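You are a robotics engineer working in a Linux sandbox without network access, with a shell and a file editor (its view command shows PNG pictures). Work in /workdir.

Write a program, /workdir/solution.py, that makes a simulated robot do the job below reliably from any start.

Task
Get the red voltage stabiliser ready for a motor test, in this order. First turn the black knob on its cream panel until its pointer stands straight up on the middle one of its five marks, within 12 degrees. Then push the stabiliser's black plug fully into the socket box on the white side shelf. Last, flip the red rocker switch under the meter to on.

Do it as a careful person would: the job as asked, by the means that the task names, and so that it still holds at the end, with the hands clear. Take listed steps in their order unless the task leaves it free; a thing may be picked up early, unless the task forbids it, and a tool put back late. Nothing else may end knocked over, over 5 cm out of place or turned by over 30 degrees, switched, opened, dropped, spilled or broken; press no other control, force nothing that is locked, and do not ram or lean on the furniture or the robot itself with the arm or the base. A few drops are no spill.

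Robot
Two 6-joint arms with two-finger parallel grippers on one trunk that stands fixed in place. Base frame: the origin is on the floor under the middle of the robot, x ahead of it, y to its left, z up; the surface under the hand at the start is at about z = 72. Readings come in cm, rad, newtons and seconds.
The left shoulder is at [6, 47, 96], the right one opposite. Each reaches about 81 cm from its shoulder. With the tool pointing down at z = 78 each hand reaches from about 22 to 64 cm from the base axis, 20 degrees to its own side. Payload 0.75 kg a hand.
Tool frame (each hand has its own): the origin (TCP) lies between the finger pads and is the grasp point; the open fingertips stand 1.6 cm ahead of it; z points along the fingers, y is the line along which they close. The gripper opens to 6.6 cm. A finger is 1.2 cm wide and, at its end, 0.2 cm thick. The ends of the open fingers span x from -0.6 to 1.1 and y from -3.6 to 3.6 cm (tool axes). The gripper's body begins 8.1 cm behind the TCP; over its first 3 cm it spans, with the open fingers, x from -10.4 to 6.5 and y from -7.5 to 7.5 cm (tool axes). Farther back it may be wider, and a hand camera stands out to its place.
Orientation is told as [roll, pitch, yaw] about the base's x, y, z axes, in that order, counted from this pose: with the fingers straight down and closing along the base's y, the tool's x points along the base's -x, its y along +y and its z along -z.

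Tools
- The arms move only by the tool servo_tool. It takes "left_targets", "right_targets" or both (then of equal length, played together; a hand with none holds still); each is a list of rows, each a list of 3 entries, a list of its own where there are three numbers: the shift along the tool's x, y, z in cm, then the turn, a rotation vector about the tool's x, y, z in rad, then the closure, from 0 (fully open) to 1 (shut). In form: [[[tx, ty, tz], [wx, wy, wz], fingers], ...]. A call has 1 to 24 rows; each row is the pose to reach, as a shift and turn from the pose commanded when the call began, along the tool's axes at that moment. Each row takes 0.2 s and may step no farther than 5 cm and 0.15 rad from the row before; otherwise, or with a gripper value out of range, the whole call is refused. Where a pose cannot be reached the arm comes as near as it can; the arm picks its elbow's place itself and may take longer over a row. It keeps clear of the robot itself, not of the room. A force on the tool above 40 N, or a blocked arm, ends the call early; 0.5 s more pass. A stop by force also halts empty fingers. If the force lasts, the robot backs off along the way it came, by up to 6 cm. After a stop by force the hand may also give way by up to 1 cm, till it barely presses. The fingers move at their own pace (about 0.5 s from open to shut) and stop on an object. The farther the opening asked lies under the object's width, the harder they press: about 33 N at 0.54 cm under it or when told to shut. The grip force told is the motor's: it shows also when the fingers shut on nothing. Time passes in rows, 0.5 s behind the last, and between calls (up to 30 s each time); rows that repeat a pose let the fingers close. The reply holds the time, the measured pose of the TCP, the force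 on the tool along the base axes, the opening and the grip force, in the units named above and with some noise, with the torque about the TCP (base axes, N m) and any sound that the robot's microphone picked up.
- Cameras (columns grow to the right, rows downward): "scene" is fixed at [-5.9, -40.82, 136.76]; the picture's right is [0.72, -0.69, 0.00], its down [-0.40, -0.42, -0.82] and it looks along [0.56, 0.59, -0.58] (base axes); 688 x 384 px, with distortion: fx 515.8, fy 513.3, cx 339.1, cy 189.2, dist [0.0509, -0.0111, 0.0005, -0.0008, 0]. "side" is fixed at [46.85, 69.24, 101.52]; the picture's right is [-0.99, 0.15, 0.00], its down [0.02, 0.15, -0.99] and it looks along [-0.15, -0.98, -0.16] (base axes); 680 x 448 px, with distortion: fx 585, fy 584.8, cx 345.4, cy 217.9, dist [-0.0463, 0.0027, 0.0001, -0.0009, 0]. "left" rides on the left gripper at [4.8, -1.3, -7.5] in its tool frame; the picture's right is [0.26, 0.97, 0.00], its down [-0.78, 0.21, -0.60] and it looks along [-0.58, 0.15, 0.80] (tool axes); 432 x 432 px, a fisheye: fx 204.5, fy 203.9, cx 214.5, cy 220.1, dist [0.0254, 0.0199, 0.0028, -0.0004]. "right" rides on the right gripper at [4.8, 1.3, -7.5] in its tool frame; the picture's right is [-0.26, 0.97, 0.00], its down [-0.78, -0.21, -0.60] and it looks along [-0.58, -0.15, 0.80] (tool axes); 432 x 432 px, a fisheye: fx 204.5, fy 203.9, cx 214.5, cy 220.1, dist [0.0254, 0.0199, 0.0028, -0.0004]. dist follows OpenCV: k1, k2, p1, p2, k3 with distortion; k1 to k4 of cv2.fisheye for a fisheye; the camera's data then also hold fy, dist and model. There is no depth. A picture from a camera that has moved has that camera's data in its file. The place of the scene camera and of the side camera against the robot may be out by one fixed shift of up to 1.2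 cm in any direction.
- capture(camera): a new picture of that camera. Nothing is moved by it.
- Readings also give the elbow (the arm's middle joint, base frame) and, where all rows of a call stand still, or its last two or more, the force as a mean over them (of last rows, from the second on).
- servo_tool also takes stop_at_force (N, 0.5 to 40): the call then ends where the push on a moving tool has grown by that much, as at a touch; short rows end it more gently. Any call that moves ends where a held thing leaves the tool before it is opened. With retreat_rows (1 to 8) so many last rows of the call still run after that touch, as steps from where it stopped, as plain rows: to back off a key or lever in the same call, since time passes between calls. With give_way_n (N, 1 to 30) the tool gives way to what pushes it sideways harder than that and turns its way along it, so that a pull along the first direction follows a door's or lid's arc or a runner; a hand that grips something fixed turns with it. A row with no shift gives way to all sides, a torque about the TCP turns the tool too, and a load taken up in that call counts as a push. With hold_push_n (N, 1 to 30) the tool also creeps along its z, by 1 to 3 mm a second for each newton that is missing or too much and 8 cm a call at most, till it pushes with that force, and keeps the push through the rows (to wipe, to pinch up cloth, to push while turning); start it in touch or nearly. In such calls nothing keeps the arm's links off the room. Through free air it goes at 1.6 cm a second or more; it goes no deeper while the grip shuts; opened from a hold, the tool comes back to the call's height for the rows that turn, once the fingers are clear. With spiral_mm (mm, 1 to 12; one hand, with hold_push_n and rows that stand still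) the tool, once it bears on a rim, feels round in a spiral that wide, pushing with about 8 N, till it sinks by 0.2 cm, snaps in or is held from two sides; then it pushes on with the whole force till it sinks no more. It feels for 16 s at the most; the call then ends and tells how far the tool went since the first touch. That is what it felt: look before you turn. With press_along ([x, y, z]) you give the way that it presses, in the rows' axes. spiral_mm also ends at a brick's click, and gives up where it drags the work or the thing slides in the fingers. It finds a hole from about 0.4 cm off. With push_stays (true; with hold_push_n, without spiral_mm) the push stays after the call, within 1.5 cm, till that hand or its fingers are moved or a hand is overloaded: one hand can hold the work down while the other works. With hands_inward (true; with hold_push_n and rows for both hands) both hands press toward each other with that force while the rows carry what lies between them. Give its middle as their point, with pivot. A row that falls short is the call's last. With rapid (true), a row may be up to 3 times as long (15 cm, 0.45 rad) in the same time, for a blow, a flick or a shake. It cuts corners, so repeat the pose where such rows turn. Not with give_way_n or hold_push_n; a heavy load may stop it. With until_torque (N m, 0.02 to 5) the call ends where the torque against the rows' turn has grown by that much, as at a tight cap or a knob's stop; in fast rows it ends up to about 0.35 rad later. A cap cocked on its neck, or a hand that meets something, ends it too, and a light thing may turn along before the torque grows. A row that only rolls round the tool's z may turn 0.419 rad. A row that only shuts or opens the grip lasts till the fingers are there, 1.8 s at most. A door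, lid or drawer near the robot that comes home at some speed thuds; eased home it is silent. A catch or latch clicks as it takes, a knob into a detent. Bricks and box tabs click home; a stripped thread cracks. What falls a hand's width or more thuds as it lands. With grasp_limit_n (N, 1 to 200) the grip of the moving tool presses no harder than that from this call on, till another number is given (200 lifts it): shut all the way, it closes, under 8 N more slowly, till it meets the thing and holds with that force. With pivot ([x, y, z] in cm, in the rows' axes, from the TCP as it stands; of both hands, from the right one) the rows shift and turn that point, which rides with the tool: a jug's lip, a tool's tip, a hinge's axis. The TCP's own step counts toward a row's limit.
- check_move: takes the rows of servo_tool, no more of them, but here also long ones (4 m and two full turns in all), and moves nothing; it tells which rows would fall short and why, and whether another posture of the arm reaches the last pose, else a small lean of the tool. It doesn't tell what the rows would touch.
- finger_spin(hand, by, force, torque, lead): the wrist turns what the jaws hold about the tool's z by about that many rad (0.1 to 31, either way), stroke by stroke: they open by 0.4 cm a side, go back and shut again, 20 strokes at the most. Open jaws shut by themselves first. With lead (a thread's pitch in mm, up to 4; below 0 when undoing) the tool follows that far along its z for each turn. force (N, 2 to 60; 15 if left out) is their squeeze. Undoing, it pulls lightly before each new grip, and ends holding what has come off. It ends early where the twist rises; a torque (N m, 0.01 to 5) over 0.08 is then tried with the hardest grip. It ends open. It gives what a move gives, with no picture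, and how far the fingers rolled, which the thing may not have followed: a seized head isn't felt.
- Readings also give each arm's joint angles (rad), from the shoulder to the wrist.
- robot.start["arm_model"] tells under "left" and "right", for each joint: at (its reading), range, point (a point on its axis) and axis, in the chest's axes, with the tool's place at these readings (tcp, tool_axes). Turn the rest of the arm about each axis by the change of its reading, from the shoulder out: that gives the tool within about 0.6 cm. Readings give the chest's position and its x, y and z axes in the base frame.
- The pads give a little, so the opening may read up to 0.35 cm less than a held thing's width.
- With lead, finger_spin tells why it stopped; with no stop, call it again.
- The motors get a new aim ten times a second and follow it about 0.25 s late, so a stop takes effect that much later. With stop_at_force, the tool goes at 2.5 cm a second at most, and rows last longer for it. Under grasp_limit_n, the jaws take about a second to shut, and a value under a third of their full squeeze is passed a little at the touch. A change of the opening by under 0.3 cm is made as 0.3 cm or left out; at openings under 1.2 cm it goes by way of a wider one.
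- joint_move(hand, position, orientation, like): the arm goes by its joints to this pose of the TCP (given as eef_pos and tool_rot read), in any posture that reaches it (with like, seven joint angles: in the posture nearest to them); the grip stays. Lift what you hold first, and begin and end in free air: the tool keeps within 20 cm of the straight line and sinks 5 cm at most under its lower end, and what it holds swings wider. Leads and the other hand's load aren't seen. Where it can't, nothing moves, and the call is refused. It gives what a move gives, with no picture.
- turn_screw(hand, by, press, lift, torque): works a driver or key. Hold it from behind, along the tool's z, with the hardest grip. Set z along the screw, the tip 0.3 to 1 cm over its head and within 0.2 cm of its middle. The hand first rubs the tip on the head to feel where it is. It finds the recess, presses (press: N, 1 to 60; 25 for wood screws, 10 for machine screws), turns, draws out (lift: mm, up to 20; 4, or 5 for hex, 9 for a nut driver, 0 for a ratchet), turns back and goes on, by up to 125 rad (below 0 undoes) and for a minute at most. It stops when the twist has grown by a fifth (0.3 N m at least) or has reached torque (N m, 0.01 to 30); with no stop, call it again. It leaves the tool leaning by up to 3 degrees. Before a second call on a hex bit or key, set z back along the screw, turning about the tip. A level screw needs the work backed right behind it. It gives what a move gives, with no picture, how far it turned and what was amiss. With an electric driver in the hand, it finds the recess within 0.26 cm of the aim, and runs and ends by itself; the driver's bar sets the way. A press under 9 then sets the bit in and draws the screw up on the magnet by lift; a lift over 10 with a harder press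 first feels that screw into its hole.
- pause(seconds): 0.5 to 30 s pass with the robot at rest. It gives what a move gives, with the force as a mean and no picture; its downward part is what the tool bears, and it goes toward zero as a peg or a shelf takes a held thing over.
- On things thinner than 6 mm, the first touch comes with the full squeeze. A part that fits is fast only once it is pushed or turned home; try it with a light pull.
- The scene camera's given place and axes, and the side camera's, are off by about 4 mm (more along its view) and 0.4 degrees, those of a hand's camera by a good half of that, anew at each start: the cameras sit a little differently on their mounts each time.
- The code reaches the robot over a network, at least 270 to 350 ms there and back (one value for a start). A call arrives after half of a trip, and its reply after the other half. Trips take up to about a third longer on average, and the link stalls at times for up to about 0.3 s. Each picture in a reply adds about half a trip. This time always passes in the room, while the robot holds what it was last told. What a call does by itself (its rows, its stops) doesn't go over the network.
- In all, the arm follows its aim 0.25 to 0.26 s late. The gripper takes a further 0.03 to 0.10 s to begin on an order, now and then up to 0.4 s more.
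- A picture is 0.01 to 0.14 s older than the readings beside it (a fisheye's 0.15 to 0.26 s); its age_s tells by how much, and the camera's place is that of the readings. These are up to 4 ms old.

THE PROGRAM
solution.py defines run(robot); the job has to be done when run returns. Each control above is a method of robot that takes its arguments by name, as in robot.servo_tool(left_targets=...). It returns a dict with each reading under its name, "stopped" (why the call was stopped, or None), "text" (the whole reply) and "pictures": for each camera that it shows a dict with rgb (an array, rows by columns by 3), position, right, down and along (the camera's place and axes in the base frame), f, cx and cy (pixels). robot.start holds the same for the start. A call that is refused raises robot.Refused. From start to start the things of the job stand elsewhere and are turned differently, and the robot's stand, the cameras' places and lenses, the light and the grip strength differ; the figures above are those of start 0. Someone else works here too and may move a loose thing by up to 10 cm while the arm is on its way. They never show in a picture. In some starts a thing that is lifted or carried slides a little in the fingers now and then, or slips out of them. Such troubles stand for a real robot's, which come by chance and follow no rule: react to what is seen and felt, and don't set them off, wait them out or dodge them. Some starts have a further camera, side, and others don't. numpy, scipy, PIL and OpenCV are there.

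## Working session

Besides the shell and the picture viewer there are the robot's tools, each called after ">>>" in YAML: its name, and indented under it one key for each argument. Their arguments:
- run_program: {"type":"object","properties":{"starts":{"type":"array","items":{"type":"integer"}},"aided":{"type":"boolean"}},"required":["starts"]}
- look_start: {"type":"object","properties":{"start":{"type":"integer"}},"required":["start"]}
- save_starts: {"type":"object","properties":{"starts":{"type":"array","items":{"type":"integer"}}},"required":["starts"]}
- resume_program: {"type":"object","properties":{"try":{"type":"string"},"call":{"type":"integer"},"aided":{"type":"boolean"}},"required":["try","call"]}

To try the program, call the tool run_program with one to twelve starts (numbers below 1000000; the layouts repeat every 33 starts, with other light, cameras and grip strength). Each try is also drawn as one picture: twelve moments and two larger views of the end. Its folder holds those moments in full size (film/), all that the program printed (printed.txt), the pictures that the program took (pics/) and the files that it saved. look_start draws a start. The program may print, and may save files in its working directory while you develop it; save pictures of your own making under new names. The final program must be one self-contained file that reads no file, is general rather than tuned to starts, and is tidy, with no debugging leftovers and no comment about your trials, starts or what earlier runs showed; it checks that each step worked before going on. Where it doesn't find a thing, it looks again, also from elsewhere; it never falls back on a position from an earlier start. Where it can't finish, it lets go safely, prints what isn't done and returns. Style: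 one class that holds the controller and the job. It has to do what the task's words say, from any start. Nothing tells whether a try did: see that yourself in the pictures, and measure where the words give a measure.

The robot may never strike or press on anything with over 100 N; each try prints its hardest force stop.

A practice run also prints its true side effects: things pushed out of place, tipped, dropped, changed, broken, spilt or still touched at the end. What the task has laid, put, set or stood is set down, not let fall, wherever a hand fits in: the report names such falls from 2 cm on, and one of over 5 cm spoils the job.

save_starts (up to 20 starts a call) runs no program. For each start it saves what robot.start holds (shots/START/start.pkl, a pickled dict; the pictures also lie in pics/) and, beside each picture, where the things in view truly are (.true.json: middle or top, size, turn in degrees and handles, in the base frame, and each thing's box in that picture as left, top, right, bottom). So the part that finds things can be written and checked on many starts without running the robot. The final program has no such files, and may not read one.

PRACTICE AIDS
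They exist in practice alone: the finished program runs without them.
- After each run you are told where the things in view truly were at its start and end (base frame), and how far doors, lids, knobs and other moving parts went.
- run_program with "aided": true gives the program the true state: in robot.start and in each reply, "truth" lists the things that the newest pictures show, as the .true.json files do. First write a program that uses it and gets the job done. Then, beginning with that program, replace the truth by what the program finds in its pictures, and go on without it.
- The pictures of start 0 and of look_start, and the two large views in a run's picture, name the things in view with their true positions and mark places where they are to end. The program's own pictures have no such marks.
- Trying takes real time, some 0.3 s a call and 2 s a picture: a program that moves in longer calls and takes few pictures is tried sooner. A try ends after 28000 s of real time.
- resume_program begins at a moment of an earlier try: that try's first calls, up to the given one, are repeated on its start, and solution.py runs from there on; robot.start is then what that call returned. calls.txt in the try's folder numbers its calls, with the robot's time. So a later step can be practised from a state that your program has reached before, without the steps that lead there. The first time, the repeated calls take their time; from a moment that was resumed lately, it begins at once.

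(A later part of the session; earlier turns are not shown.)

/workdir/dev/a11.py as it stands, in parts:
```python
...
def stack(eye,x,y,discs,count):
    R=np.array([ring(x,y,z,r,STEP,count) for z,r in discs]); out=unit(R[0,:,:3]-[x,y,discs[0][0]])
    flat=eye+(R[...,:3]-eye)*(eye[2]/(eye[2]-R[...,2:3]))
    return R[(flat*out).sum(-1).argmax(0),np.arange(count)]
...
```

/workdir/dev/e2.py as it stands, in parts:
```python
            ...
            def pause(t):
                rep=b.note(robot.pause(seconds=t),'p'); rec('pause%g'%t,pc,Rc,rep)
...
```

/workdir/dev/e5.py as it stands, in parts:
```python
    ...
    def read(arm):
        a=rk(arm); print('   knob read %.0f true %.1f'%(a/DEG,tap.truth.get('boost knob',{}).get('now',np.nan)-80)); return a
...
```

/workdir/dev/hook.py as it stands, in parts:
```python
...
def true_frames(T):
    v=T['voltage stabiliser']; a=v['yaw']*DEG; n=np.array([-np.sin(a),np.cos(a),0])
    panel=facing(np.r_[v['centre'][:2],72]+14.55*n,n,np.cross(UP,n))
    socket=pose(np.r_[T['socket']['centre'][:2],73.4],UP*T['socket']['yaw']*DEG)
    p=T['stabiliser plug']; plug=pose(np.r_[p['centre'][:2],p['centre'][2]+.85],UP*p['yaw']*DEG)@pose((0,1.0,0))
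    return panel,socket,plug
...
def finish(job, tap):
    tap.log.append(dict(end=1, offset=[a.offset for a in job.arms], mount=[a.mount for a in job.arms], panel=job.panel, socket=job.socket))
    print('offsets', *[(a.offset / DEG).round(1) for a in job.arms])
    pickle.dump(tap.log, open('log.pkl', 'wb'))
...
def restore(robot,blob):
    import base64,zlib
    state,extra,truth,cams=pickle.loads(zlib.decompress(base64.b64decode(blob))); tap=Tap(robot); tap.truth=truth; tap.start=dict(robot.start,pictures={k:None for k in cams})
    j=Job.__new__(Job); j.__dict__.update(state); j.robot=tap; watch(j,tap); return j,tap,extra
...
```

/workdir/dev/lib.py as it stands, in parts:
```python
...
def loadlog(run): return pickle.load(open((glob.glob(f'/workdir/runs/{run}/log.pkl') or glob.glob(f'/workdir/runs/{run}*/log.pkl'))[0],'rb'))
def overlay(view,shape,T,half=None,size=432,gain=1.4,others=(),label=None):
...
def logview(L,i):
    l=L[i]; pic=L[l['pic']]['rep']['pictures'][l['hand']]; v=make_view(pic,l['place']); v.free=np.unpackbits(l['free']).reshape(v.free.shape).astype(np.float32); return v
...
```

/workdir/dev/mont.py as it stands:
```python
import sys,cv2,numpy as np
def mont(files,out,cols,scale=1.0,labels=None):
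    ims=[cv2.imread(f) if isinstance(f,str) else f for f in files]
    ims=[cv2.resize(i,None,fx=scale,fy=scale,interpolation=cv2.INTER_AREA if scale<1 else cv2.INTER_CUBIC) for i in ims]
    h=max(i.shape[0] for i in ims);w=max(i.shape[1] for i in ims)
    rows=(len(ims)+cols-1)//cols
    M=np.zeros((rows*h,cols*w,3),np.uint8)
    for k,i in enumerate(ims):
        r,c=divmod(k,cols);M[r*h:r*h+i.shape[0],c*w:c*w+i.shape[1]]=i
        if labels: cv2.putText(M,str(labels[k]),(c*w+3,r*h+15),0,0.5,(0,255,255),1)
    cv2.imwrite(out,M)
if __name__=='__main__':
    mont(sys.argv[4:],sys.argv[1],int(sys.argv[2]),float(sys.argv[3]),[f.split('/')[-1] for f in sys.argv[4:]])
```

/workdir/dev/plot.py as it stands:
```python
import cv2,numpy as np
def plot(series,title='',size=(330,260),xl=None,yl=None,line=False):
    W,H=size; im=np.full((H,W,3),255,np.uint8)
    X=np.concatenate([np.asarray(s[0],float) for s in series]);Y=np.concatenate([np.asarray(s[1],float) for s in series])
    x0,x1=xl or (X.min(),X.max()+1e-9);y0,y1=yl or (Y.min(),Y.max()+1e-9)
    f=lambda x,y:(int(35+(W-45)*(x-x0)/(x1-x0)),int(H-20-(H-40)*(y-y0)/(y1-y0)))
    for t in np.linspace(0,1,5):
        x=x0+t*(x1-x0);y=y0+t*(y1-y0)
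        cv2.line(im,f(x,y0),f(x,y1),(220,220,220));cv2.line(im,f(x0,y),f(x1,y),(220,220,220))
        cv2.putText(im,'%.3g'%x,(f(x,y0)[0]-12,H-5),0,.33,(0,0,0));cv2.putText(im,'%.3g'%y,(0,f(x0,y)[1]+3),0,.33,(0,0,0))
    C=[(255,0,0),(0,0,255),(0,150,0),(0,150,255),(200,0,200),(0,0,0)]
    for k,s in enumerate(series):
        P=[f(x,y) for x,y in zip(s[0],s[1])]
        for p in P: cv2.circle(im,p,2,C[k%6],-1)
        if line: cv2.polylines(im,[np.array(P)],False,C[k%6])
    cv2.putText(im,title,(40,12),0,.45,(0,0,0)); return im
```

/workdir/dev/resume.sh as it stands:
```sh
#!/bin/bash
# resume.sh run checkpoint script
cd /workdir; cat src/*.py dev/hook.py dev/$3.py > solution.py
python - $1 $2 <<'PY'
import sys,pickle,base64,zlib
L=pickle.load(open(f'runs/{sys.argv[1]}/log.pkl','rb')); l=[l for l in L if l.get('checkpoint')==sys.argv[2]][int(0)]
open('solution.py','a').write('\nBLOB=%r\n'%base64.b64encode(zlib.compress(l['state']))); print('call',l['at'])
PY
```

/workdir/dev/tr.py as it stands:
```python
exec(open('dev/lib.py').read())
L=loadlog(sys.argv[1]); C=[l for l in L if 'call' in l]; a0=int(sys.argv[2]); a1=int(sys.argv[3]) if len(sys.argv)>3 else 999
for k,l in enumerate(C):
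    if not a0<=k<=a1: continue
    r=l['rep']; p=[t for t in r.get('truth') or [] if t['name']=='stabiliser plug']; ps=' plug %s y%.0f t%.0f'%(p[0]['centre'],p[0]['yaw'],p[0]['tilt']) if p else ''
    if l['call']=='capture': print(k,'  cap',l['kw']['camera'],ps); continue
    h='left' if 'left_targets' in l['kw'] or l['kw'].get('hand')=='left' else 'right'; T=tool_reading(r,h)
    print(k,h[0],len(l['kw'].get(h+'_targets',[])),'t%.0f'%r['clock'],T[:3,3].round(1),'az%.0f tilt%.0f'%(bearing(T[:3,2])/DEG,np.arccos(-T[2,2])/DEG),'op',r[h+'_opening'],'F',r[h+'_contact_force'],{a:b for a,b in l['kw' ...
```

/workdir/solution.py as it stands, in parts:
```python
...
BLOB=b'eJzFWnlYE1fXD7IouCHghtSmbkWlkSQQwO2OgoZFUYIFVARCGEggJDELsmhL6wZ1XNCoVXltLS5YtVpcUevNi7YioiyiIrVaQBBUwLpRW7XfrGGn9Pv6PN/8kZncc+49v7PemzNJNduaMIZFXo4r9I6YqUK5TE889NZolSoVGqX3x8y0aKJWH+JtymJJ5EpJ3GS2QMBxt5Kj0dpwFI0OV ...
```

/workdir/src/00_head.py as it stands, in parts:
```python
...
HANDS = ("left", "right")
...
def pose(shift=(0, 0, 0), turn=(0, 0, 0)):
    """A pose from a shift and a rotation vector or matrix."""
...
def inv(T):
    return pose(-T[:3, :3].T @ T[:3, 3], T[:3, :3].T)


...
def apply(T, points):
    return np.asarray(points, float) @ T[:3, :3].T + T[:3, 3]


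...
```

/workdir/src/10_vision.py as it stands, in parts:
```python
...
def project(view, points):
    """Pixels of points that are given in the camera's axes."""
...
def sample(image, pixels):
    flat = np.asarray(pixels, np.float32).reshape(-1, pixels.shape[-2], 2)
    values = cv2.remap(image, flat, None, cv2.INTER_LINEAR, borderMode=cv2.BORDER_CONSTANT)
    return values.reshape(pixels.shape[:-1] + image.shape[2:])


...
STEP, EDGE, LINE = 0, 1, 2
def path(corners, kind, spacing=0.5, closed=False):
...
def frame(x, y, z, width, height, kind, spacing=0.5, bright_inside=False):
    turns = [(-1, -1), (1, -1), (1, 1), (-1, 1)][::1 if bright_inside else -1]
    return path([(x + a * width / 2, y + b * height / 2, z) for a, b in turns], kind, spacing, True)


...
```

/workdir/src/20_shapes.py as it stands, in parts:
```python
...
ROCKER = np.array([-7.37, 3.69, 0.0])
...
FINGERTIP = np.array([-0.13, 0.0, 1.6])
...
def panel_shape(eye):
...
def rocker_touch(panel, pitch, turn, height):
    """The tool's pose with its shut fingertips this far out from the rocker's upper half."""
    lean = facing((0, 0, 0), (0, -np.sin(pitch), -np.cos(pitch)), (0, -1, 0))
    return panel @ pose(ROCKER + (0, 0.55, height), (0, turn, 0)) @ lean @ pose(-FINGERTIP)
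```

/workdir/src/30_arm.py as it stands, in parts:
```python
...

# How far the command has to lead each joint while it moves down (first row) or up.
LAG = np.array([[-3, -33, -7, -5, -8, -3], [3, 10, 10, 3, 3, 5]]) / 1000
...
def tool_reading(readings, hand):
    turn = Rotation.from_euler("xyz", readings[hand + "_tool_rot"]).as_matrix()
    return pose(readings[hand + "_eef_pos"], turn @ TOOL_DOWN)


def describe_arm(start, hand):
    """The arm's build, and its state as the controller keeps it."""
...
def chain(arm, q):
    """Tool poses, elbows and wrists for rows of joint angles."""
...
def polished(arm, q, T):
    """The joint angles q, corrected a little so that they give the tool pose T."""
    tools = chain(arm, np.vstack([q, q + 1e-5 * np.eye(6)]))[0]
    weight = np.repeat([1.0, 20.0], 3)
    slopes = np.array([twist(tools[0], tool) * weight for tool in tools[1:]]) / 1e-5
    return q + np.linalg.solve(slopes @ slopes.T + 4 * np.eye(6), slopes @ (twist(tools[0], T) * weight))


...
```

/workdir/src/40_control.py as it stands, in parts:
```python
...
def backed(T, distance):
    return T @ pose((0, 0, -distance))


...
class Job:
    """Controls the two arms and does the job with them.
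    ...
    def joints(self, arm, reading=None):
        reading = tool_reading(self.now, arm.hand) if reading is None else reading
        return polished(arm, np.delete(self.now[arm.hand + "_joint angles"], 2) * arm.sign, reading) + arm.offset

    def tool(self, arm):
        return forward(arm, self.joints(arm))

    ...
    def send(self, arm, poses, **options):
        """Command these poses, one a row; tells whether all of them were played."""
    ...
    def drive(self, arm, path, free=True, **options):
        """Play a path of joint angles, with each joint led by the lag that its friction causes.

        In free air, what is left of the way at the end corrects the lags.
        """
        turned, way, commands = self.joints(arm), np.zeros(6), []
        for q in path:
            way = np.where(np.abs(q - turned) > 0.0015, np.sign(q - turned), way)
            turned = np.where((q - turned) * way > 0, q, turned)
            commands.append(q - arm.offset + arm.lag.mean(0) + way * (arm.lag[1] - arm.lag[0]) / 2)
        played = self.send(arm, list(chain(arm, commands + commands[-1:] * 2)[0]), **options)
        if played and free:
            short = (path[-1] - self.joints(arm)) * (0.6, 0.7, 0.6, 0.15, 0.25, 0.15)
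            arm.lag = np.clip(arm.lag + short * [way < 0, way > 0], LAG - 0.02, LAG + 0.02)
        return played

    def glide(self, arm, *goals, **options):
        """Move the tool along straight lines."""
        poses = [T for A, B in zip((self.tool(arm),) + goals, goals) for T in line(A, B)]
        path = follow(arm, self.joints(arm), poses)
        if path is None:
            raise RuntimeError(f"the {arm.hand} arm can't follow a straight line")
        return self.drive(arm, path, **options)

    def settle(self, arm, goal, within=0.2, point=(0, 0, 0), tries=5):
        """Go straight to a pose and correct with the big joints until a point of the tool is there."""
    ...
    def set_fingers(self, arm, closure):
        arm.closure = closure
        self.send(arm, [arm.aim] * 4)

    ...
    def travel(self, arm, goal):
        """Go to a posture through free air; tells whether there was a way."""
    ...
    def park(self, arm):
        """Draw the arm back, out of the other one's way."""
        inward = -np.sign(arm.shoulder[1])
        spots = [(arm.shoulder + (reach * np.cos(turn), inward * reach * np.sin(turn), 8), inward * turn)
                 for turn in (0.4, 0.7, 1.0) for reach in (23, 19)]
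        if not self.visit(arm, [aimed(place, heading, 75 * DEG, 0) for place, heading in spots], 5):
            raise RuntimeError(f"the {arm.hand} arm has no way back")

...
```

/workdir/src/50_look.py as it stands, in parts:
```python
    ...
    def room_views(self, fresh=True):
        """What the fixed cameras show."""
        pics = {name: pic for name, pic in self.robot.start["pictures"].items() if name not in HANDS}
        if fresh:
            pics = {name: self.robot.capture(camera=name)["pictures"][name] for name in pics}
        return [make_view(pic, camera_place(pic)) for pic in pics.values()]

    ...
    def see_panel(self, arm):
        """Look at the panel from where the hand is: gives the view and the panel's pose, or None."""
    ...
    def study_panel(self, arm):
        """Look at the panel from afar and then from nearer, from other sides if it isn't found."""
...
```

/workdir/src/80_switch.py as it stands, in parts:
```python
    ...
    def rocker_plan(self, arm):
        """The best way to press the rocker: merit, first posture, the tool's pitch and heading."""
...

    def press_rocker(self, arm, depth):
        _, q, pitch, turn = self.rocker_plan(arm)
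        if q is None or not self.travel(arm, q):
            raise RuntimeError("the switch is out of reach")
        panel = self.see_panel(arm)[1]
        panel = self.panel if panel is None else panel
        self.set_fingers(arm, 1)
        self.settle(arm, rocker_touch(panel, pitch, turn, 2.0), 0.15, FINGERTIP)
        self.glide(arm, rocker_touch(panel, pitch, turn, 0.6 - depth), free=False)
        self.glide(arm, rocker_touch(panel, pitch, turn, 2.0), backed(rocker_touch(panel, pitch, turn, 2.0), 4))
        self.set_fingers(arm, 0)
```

>>> resume_program:
  try: "015_start1"
  call: 29
  aided: true

```text
start 1: the program ran to its end; ended at 150 s after 42 calls; force stops 0; side effects: none; picture: runs/018_start1/film.png
truly, at the start (base frame, cm): boost knob middle [40.5, -16.1, 79.6], turned to 0.0 degrees (shut 0.0, open 160.0); stabiliser plug middle [40.8, -5.9, 74.0], turned -155.0 degrees; socket middle [53.7, 9.9, 72.5], turned 45.0 degrees; stabiliser switch middle [48.4, -7.6, 75.6], turned to -12.0 degrees (shut -12.0, open 12.0); voltage stabiliser middle [55.1, -22.8, 80.6], turned 50.0 degrees; purple slot pick middle [40.9, -26.6, 73.0], turned 140.0 degrees; bearing cup middle [38.4, -34.5, 72.8], turned 45.0 degrees; wooden tool handle middle [44.7, -32.6, 73.3], turned 146.0 degrees; stabiliser cord middle [54.0, 0.1, 71.3]; insulation film square middle [21.7, -35.9, 72.0], its own corners [[23.1, -36.8, 72.0], [22.7, -34.5, 72.0], [20.3, -34.9, 72.0], [20.7, -37.2, 72.0]], 100% lying open; insulation film square middle [23.8, -39.1, 72.0], its own corners [[24.0, -40.8, 72.0], [25.5, -39.0, 72.0], [23.7, -37.5, 72.0], [22.2, -39.2, 72.0]], 100% lying open; insulation film square middle [19.2, -38.4, 72.0], its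 own corners [[20.2, -39.7, 72.0], [20.5, -37.4, 72.0], [18.1, -37.1, 72.0], [17.8, -39.4, 72.0]], 100% lying open; insulation film square middle [21.3, -41.7, 72.0], its own corners [[20.9, -43.3, 72.0], [22.9, -42.1, 72.0], [21.6, -40.0, 72.0], [19.7, -41.2, 72.0]], 100% lying open; insulation film square middle [16.6, -40.9, 72.0], its own corners [[17.2, -42.5, 72.0], [18.2, -40.4, 72.0], [16.0, -39.4, 72.0], [15.0, -41.5, 72.0]], 100% lying open
truly, at the end (base frame, cm): boost knob middle [40.5, -16.1, 79.6], turned to 0.0 degrees (shut 0.0, open 160.0); stabiliser plug middle [53.1, 10.6, 73.9], turned -135.0 degrees; socket middle [53.7, 9.9, 72.5], turned 45.0 degrees; stabiliser switch middle [48.4, -7.6, 75.6], turned to -12.0 degrees (shut -12.0, open 12.0); insulation film square middle [23.8, -39.1, 72.0], its own corners [[24.0, -40.8, 72.0], [25.5, -39.0, 72.0], [23.7, -37.5, 72.0], [22.2, -39.2, 72.0]], 100% lying open; insulation film square middle [21.7, -35.9, 72.0], its own corners [[23.1, -36.8, 72.0], [22.7, -34.5, 72.0], [20.3, -34.9, 72.0], [20.7, -37.2, 72.0]], 100% lying open; insulation film square middle [21.3, -41.7, 72.0], its own corners [[20.9, -43.3, 72.0], [22.9, -42.1, 72.0], [21.6, -40.0, 72.0], [19.7, -41.2, 72.0]], 100% lying open; insulation film square middle [19.2, -38.4, 72.0], its own corners [[20.2, -39.7, 72.0], [20.5, -37.4, 72.0], [18.1, -37.1, 72.0], [17.8, -39.4, 72.0]], 100% lying open; insulation film square middle [18.7, -44.2, 72.0], its own corners [[17.9, -45.7, 72.0], [20.2, -45.1, 72.0], [19.5, -42.7, 72.0], [17.3, -43.3, 72.0]], 100% lying open; bearing cup middle [38.4, -34.5, 72.8], turned 45.0 degrees; insulation film square middle [16.6, -40.9, 72.0], its own corners [[17.2, -42.5, 72.0], [18.2, -40.4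, 72.0], [16.0, -39.4, 72.0], [15.0, -41.5, 72.0]], 100% lying open; ball bearing middle [14.1, -45.7, 72.5], turned 45.0 degrees; small motor rotor middle [41.4, -47.9, 74.0], turned 107.0 degrees; wooden tool handle middle [44.7, -32.6, 73.3], turned 146.0 degrees; purple slot pick middle [40.9, -26.6, 73.0], turned 140.0 degrees; gas lighter middle [50.2, -42.7, 72.6], turned 7.0 degrees
truly, parts that move: boost knob turns from 0 (shut) to 160 (open) degrees: 0 at the start, 0 to 0 on the way, 0 at the end; stabiliser switch turns from -12 (shut) to 12 (open) degrees: -12 at the start, -12 to -11.4 on the way, -12 at the end; voltmeter needle turns from 0 (shut) to 90 (open) degrees: -0 at the start, -0 to -0 on the way, -0 at the end; small counter wheel turns from 0 (shut) to 360 (open) degrees: 0 at the start, 0 to 0 on the way, 0 at the end
   fit#4 plug q=0.79 moved [0.03 0.04 0.02] [-0.6  0.7  0.2]
   fit#5 socket q=0.59 moved [ 0.05 -0.02 -0.03] [-0.2 -0.3  0.1]
   fit#9 plug q=0.77 moved [0.03 0.01 0.  ] [-0.1  0.8  0.1]
   fit#10 socket q=0.63 moved [ 0.02 -0.03 -0.03] [-0.1 -0.2  0. ]
True
true plug in socket [ 0.07 -0.08  1.35] yaw -180.0 tilt 0 True
   fit#23 plug q=0.68 moved [-0.01 -0.   -0.12] [-0.1 -0.5  0.2]
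checkpoint out call 19
[(np.float64(0.960483650370359), 0.5934119456780721), (np.float64(1.0752661707945974), 0.6806784082777885)]
> study_panel right call 19
   fit#28 panel q=0.83 moved [-0.62  0.83 -0.85] [ 2.9  2.3 -0.2]
   fit#31 panel q=0.77 moved [ 0.05 -0.03 -0.04] [0.2 0.1 0. ]
> press_rocker right 0.4 call 23
   fit#34 panel q=0.81 moved [ 0.05  0.01 -0.1 ] [-0.2  0.4  0. ]
   fit#46 panel q=0.84 moved [-0.01 -0.    0.  ] [-0.1 -0.3  0. ]
   fit#49 panel q=0.83 moved [ 0.01  0.   -0.03] [-0.2 -0.  -0. ]
offsets [ 0.   0.4 -0.3  1.7  1.   0.4] [-0.9 -0.  -0.5  2.6  0.2  0.5]
```

```bash
cd /workdir && python dev/tr.py 018_start1 23 37| cut -c1-130; python - <<'E'
exec(open('dev/lib.py').read())
L=loadlog('018_start1'); end=L[-1]; st=pickle.loads([l for l in L if l.get('checkpoint')=='out'][0]['state'])[0]
j=Job.__new__(Job); j.__dict__.update(st); a=j.right; a.offset=end['offset'][1]; P=L[34]['T']
for k,l in enumerate([l for l in L if 'call' in l]):
    if 25<k<36 and l['call']=='servo_tool':
        j.now=l['rep']; print(k,apply(inv(P)@j.tool(a),FINGERTIP)-ROCKER, inv(P)[:3,:3]@j.now['right_contact_force'])
T={t['name']:t for l in L if 'rep' in l for t in l['rep'].get('truth',[])}; Pt=true_frames(T)[0]; s=T['stabiliser switch']; print(s,[apply(inv(Pt),x)-ROCKER for x in (s['centre'],s['pivot'],s['handles'][0])])
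v=logview(L,34); mont([overlay(v,lambda e:panel_shape(e)[60:85],L[34]['T'],size=500),overlay(v,lambda e:frame(*ROCKER,1.42,2.06,STEP,2),L[34]['T'],size=500,half=30)],'dev/m.png',2)
E
```

```text
23   cap right  plug [53.1, 10.6, 73.9] y-135 t0
24 r 6 t114 [42.9 -5.  80.7] az-13 tilt53 op 6.59 F [0.5, 2.5, 4.0]   
25   cap right  plug [53.1, 10.6, 73.9] y-135 t0
26 r 4 t118 [42.9 -5.1 80.5] az-14 tilt53 op 0.0 F [-1.1, -1.7, 3.8]   
27 r 8 t120 [45.7 -4.9 77.5] az-13 tilt53 op 0.0 F [-8.0, -14.3, 6.8]   
28 r 3 t122 [45.6 -5.1 77.3] az-13 tilt53 op 0.0 F [4.9, 10.8, -6.4]   
29 r 3 t123 [45.6 -5.2 77.3] az-13 tilt53 op 0.0 F [4.5, 7.5, -5.8]   
30 r 3 t125 [45.5 -5.4 77.1] az-14 tilt52 op 0.0 F [7.0, 13.0, -8.0]   
31 r 3 t126 [45.6 -5.2 77.3] az-13 tilt53 op 0.0 F [-1.4, -3.4, -7.0]   
32 r 3 t128 [45.6 -5.2 77.4] az-14 tilt53 op 0.0 F [2.6, 1.7, -6.9]   
33 r 5 t130 [46.4 -6.1 77.1] az-13 tilt52 op 0.0 F [6.8, 18.6, -10.2]   
34 r 10 t133 [42.7 -4.7 79.8] az-14 tilt53 op 0.0 F [7.8, 15.6, -9.9]   
35 r 4 t135 [42.7 -4.7 79.9] az-14 tilt53 op 6.59 F [5.6, 12.9, -8.4]   
36   cap right  plug [53.1, 10.6, 73.9] y-135 t0
37 r 0 t140 [42.7 -4.7 80. ] az-14 tilt53 op 6.59 F [4.4, 9.8, -7.1] {'seconds': 2}  
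26 [1.56 3.57 4.29] [ 2.01  3.8  -0.21]
27 [-0.32  0.59  2.14] [16.14  6.8  -2.84]
28 [-0.11  0.38  2.1 ] [-11.46  -6.4    3.03]
29 [-0.06  0.36  2.08] [-8.66 -5.8   1.25]
30 [0.22 0.17 2.04] [-14.5   -8.     2.79]
31 [0.02 0.37 2.06] [ 3.52 -7.   -1.09]
32 [-0.01  0.42  2.08] [-2.97 -6.9  -0.96]
33 [0.15 0.15 0.87] [-18.71 -10.21   6.49]
34 [1.35 2.81 4.65] [-17.02  -9.9    3.81]
35 [1.41 2.9  4.69] [-13.53  -8.41   3.81]
{'name': 'stabiliser switch', 'centre': [48.4, -7.6, 75.6], 'handles': [[47.9, -7.2, 76.3]], 'moves': 'turns', 'axis': [0.64, 0.77, 0.0], 'pivot': [48.6, -7.7, 75.7], 'now': -12.0, 'shut_open': [-12.0, 12.0]} [array([ 0.03, -0.09,  0.35]), array([-0.02,  0.01,  0.14]), array([0.05, 0.61, 0.99])]
```

View /workdir/dev/m.png

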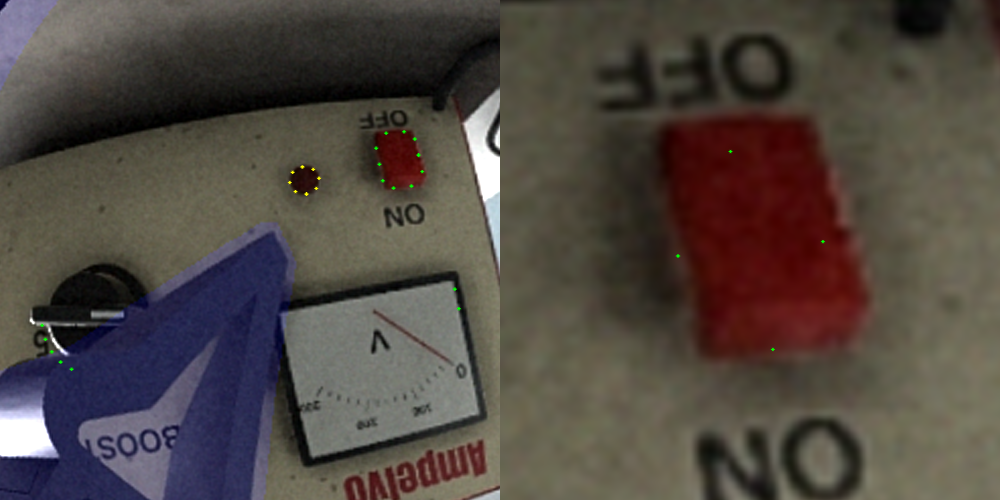

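```bash
cd /workdir && cat > dev/k3.py <<'E'
exec(open('dev/lib.py').read())
D=[]
for run in sorted(os.listdir('runs')):
    if run<'007' or not os.path.exists(f'runs/{run}/log.pkl'): continue
    L=loadlog(run); C=[l for l in L if 'call' in l]; st=C[0]['rep']
    if 'arm_model' not in st or 'scene' not in st['pictures'] or st['clock']>1: continue
    A={h:describe_arm(st,h) for h in HANDS}; ok={h:True for h in HANDS}; last={}
    for k,l in enumerate(C[1:]):
        r=l['rep']
        for h in HANDS:
            rows=l['kw'].get(h+'_targets')
            if not rows: continue
            a=A[h]; aim0=a.aim; a.aim=a.aim@pose(rows[-1][0],rows[-1][1])
            if r['stopped']: a.aim=tool_reading(r,h)
            if 'hold_push_n' in l['kw']: ok[h]=False
            q=polished(a,np.delete(r[h+'_joint angles'],2)*a.sign,tool_reading(r,h)); q0=last.get(h); last[h]=q
            if not ok[h] or r['stopped'] or q0 is None or abs(q[4])<0.15 or len(rows)>20 or 'heard' in r['text']: continue
            qc=q
            for _ in range(8): qc=polished(a,qc,a.aim)
            T,e,w=chain(a,q); rad=lambda p:np.hypot(*(p-a.shoulder)[:2])*np.sign((p-a.shoulder)[:2]@(np.cos(q[0]),np.sin(q[0])))
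            if T[0][2,3]<77.2 and r[h+'_opening']<5: continue
            D.append((run[:3]+run[9:]+h[0],q-q0,qc-q,rad(e[0]),rad(w[0]),rad(T[0][:3,3]),q))
pickle.dump(D,open('dev/k3.pkl','wb')); print(len(D))
ims=[]
for jn,f in ((1,lambda d:.35*d[3]+.4*d[4]+.25*d[5]),(2,lambda d:.7*(d[4]-d[3])+.3*(d[5]-d[3])),(0,lambda d:d[4]),(4,lambda d:d[5]-d[4])):
    ser=[]
    for h in 'lr':
      for sg in (-1,1):
        d=[x for x in D if x[1][jn]*sg>.004 and x[0][-1]==h]; ser.append(([f(x) for x in d],[x[2][jn]*1000 for x in d]))
    ims.append(plot(ser,'joint %d'%jn,(750,450),yl=(-50,30) if jn==1 else (-25,25)))
mont(ims,'dev/m.png',2)
E
python dev/k3.py
```

```text
453
```

View /workdir/dev/m.png

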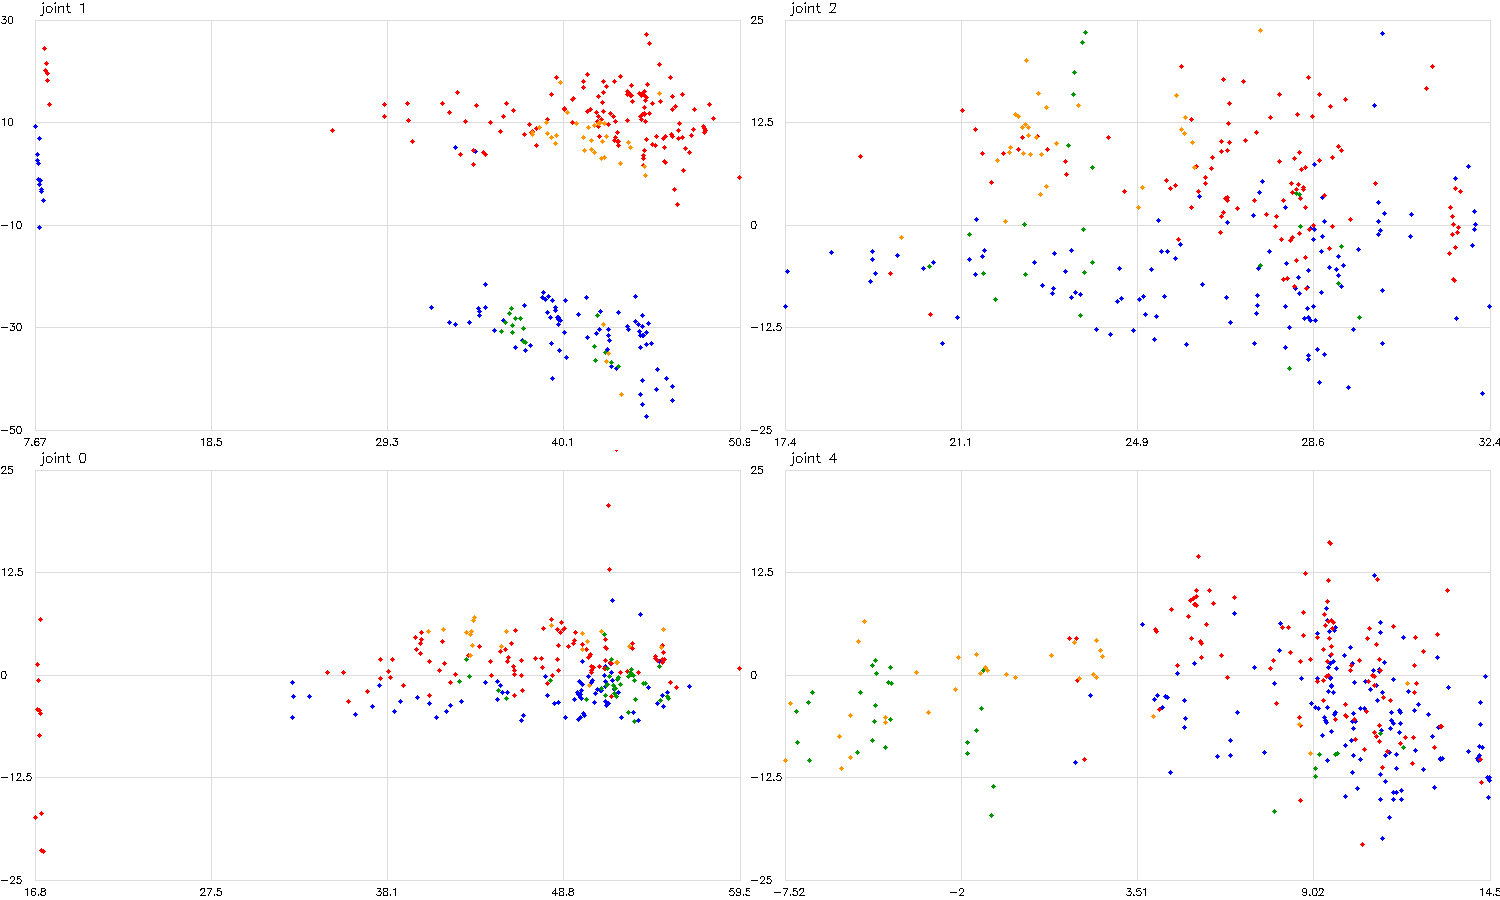

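```bash
cd /workdir && python - <<'E'
p='src/40_control.py'; s=open(p).read()
a=s.index("        turned, way, commands = self.joints(arm)"); b=s.index("    def glide")
s=s[:a]+'''        turned, way, commands = self.joints(arm), np.zeros(6), []
        for q, tool in zip(path, chain(arm, path)[0]):
            way = np.where(np.abs(q - turned) > 0.0015, np.sign(q - turned), way)
            turned = np.where((q - turned) * way > 0, q, turned)
            reach, lag = np.linalg.norm((tool[:3, 3] - arm.shoulder)[:2]), arm.lag.copy()
            lag[0, 1] *= reach / 57
            commands.append(q - arm.offset + lag.mean(0) + way * (lag[1] - lag[0]) / 2)
        played = self.send(arm, list(chain(arm, commands + commands[-1:] * 2)[0]), **options)
        if played and free and reach > 35 and not self.heard:
            short = (path[-1] - self.joints(arm)) * (0.6, 0.8, 0.6, 0.15, 0.25, 0.15)
            arm.lag = np.clip(arm.lag + short * [way < 0, way > 0], LAG - 0.02, LAG + 0.02)
        return played

'''+s[b:]
open(p,'w').write(s)
p='src/30_arm.py'; s=open(p).read()
s=s.replace("# How far the command has to lead each joint while it moves down (first row) or up.","# How far the command has to lead each joint while its angle falls (first row) or rises.\n# Lifting at the shoulder takes a lead that grows with the reach; it is given for 57 cm.")
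open(p,'w').write(s)
p='src/20_shapes.py'; s=open(p).read()
s=s.replace("ROCKER + (0, 0.55, height)","ROCKER + (0, 0.85, height)")
open(p,'w').write(s)
p='src/80_switch.py'; s=open(p).read()
s=s[:s.index("    def press_rocker")]+'''    def press_rocker(self, arm):
        """Press the rocker's upper half with the shut fingertips, a little deeper until it clicks."""
        _, q, pitch, turn = self.rocker_plan(arm)
        if q is None or not self.travel(arm, q):
            raise RuntimeError("the switch is out of reach")
        panel = self.see_panel(arm)[1]
        panel = self.panel if panel is None else panel
        self.set_fingers(arm, 1)
        self.glide(arm, rocker_touch(panel, pitch, turn, 2.5))
        for height in (0.35, 0.05, -0.25):
            self.settle(arm, rocker_touch(panel, pitch, turn, 1.6), 0.15, FINGERTIP)
            if not self.glide(arm, rocker_touch(panel, pitch, turn, height), free=False) or self.heard:
                break
        self.glide(arm, rocker_touch(panel, pitch, turn, 1.6), backed(rocker_touch(panel, pitch, turn, 1.6), 4))
        self.set_fingers(arm, 0)
'''
open(p,'w').write(s)
E
cat > dev/e11.py <<'E'
def run(robot):
    j,tap,X=restore(robot,BLOB)
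    try:
        a=j.right; a.lag=LAG.copy()
        j.study_panel(a)
        j.press_rocker(a); j.see_panel(a); j.robot.pause(seconds=2); j.see_panel(a); j.park(a); j.room_views()
    finally: finish(j,tap)
E
dev/resume.sh 018_start1 out e11; cat runs/018_start1/calls.txt | sed -n '1,3p;46,52p' | cut -c1-150
```

```text
call 19
1 7.0 s servo_tool
2 10.2 s servo_tool
3 15.7 s servo_tool
46 95.1 s servo_tool
47 95.5 s capture
48 100.8 s servo_tool
49 105.6 s servo_tool
50 106.0 s capture
51 109.7 s servo_tool
52 110.1 s capture
```

>>> resume_program:
  try: "018_start1"
  call: 48
  aided: true

```text
start 1: the program ran to its end; ended at 144 s after 19 calls; force stops 0; side effects: none; picture: runs/019_start1/film.png
truly, at the start (base frame, cm): boost knob middle [40.5, -16.1, 79.6], turned to 0.0 degrees (shut 0.0, open 160.0); stabiliser plug middle [40.8, -5.9, 74.0], turned -155.0 degrees; socket middle [53.7, 9.9, 72.5], turned 45.0 degrees; stabiliser switch middle [48.4, -7.6, 75.6], turned to -12.0 degrees (shut -12.0, open 12.0); voltage stabiliser middle [55.1, -22.8, 80.6], turned 50.0 degrees; purple slot pick middle [40.9, -26.6, 73.0], turned 140.0 degrees; bearing cup middle [38.4, -34.5, 72.8], turned 45.0 degrees; wooden tool handle middle [44.7, -32.6, 73.3], turned 146.0 degrees; stabiliser cord middle [54.0, 0.1, 71.3]; insulation film square middle [21.7, -35.9, 72.0], its own corners [[23.1, -36.8, 72.0], [22.7, -34.5, 72.0], [20.3, -34.9, 72.0], [20.7, -37.2, 72.0]], 100% lying open; insulation film square middle [23.8, -39.1, 72.0], its own corners [[24.0, -40.8, 72.0], [25.5, -39.0, 72.0], [23.7, -37.5, 72.0], [22.2, -39.2, 72.0]], 100% lying open; insulation film square middle [19.2, -38.4, 72.0], its own corners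 [[20.2, -39.7, 72.0], [20.5, -37.4, 72.0], [18.1, -37.1, 72.0], [17.8, -39.4, 72.0]], 100% lying open; insulation film square middle [21.3, -41.7, 72.0], its own corners [[20.9, -43.3, 72.0], [22.9, -42.1, 72.0], [21.6, -40.0, 72.0], [19.7, -41.2, 72.0]], 100% lying open; insulation film square middle [16.6, -40.9, 72.0], its own corners [[17.2, -42.5, 72.0], [18.2, -40.4, 72.0], [16.0, -39.4, 72.0], [15.0, -41.5, 72.0]], 100% lying open
truly, at the end (base frame, cm): boost knob middle [40.5, -16.1, 79.6], turned to 0.0 degrees (shut 0.0, open 160.0); stabiliser plug middle [53.1, 10.6, 73.9], turned -135.0 degrees; socket middle [53.7, 9.9, 72.5], turned 45.0 degrees; stabiliser switch middle [48.4, -7.6, 75.8], turned to 12.0 degrees (shut -12.0, open 12.0); insulation film square middle [23.8, -39.1, 72.0], its own corners [[24.0, -40.8, 72.0], [25.5, -39.0, 72.0], [23.7, -37.5, 72.0], [22.2, -39.2, 72.0]], 100% lying open; insulation film square middle [21.7, -35.9, 72.0], its own corners [[23.1, -36.8, 72.0], [22.7, -34.5, 72.0], [20.3, -34.9, 72.0], [20.7, -37.2, 72.0]], 100% lying open; insulation film square middle [21.3, -41.7, 72.0], its own corners [[20.9, -43.3, 72.0], [22.9, -42.1, 72.0], [21.6, -40.0, 72.0], [19.7, -41.2, 72.0]], 100% lying open; insulation film square middle [19.2, -38.4, 72.0], its own corners [[20.2, -39.7, 72.0], [20.5, -37.4, 72.0], [18.1, -37.1, 72.0], [17.8, -39.4, 72.0]], 100% lying open; bearing cup middle [38.4, -34.5, 72.8], turned 45.0 degrees; insulation film square middle [18.7, -44.2, 72.0], its own corners [[17.9, -45.7, 72.0], [20.2, -45.1, 72.0], [19.5, -42.7, 72.0], [17.3, -43.3, 72.0]], 100% lying open; insulation film square middle [16.6, -40.9, 72.0], its own corners [[17.2, -42.5, 72.0], [18.2, -40.4, 72.0], [16.0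, -39.4, 72.0], [15.0, -41.5, 72.0]], 100% lying open; ball bearing middle [14.1, -45.7, 72.5], turned 45.0 degrees; small motor rotor middle [41.4, -47.9, 74.0], turned 107.0 degrees; wooden tool handle middle [44.7, -32.6, 73.3], turned 146.0 degrees; purple slot pick middle [40.9, -26.6, 73.0], turned 140.0 degrees; gas lighter middle [50.2, -42.7, 72.6], turned 7.0 degrees
truly, parts that move: boost knob turns from 0 (shut) to 160 (open) degrees: 0 at the start, 0 to 0 on the way, 0 at the end; stabiliser switch turns from -12 (shut) to 12 (open) degrees: -12 at the start, -12 to 12 on the way, 12 at the end; voltmeter needle turns from 0 (shut) to 90 (open) degrees: -0 at the start, -0 to 54.8 on the way, 54.8 at the end; small counter wheel turns from 0 (shut) to 360 (open) degrees: 0 at the start, 0 to 0 on the way, 0 at the end
> study_panel right call 0
   fit#3 panel q=0.83 moved [-0.66  0.79 -0.87] [ 2.8  2.4 -0.2]
   fit#6 panel q=0.77 moved [ 0.08 -0.   -0.01] [ 0.5  0.1 -0. ]
> press_rocker right call 4
   fit#9 panel q=0.77 moved [ 0.01  0.   -0.12] [-0.2  0.5 -0.1]
   fit#17 panel q=0.79 moved [ 0.05  0.03 -0.01] [ 0.  -0.5  0.1]
   fit#20 panel q=0.78 moved [ 0.04  0.01 -0.02] [ 0.  -0.3  0. ]
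offsets [-0.   0.4 -0.3  1.7  1.   0.4] [-0.9 -0.1 -0.4  2.6  0.1  0.6]
```

```bash
cd /workdir && python dev/tr.py 019_start1 4 15| cut -c1-130; cat > dev/n1.py <<'E'
exec(open('dev/lib.py').read())
def flat(v,T,x0,x1,y0,y1,z,step=.02):
    g=np.stack(np.meshgrid(np.arange(x0,x1,step),np.arange(y1,y0,-step)),-1); P=np.dstack([g,0*g[...,0]+z])
    im=np.clip(sample(v.rgb,project(v,apply(inv(v.place)@T,P)))[...,::-1]*1.4,0,255).astype(np.uint8).copy()
    for x in range(int(x0),int(x1)): cv2.putText(im,'|%d'%x,(int((x-x0)/step)-1,10),0,.35,(0,255,255))
    for y in range(int(y0),int(y1)): cv2.putText(im,'_%d'%y,(0,int((y1-y)/step)),0,.35,(0,255,255))
    return im
if sys.argv[0].endswith('n1.py'):
    L=loadlog('019_start1'); cv2.imwrite('dev/m.png',np.hstack([flat(logview(L,i),L[i]['T'],-10,-1,1,15,.3) for i in (9,17,20)]))
E
python dev/n1.py
```

```text
4   cap right  plug [53.1, 10.6, 73.9] y-135 t0
5 r 8 t114 [43.2 -5.1 80.8] az-14 tilt53 op 6.59 F [-7.7, -12.7, 6.0]   
6   cap right  plug [53.1, 10.6, 73.9] y-135 t0
7 r 4 t118 [43.2 -5.1 80.8] az-14 tilt53 op 0.0 F [-4.4, -9.6, 4.6]   
8 r 8 t120 [45.3 -4.8 77.9] az-13 tilt53 op 0.0 F [-7.1, -12.4, 6.1]   
9 r 4 t122 [46.  -5.4 77.7] az-13 tilt53 op 0.0 F [8.4, 17.9, -9.5]   
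10 r 4 t124 [46.8 -6.  77.8] az-13 tilt52 op 0.0 F [8.0, 16.7, -10.4]  ['heard: click'] 
11 r 10 t126 [43.1 -4.8 80.2] az-14 tilt53 op 0.0 F [8.4, 15.9, -9.5]   
12 r 4 t129 [42.9 -4.9 80.3] az-14 tilt53 op 6.59 F [1.9, 0.6, -6.8]   
13   cap right  plug [53.1, 10.6, 73.9] y-135 t0
14 r 0 t133 [43.  -4.8 80.5] az-14 tilt53 op 6.59 F [1.9, 3.5, -6.3] {'seconds': 2}  
15   cap right  plug [53.1, 10.6, 73.9] y-135 t0
```

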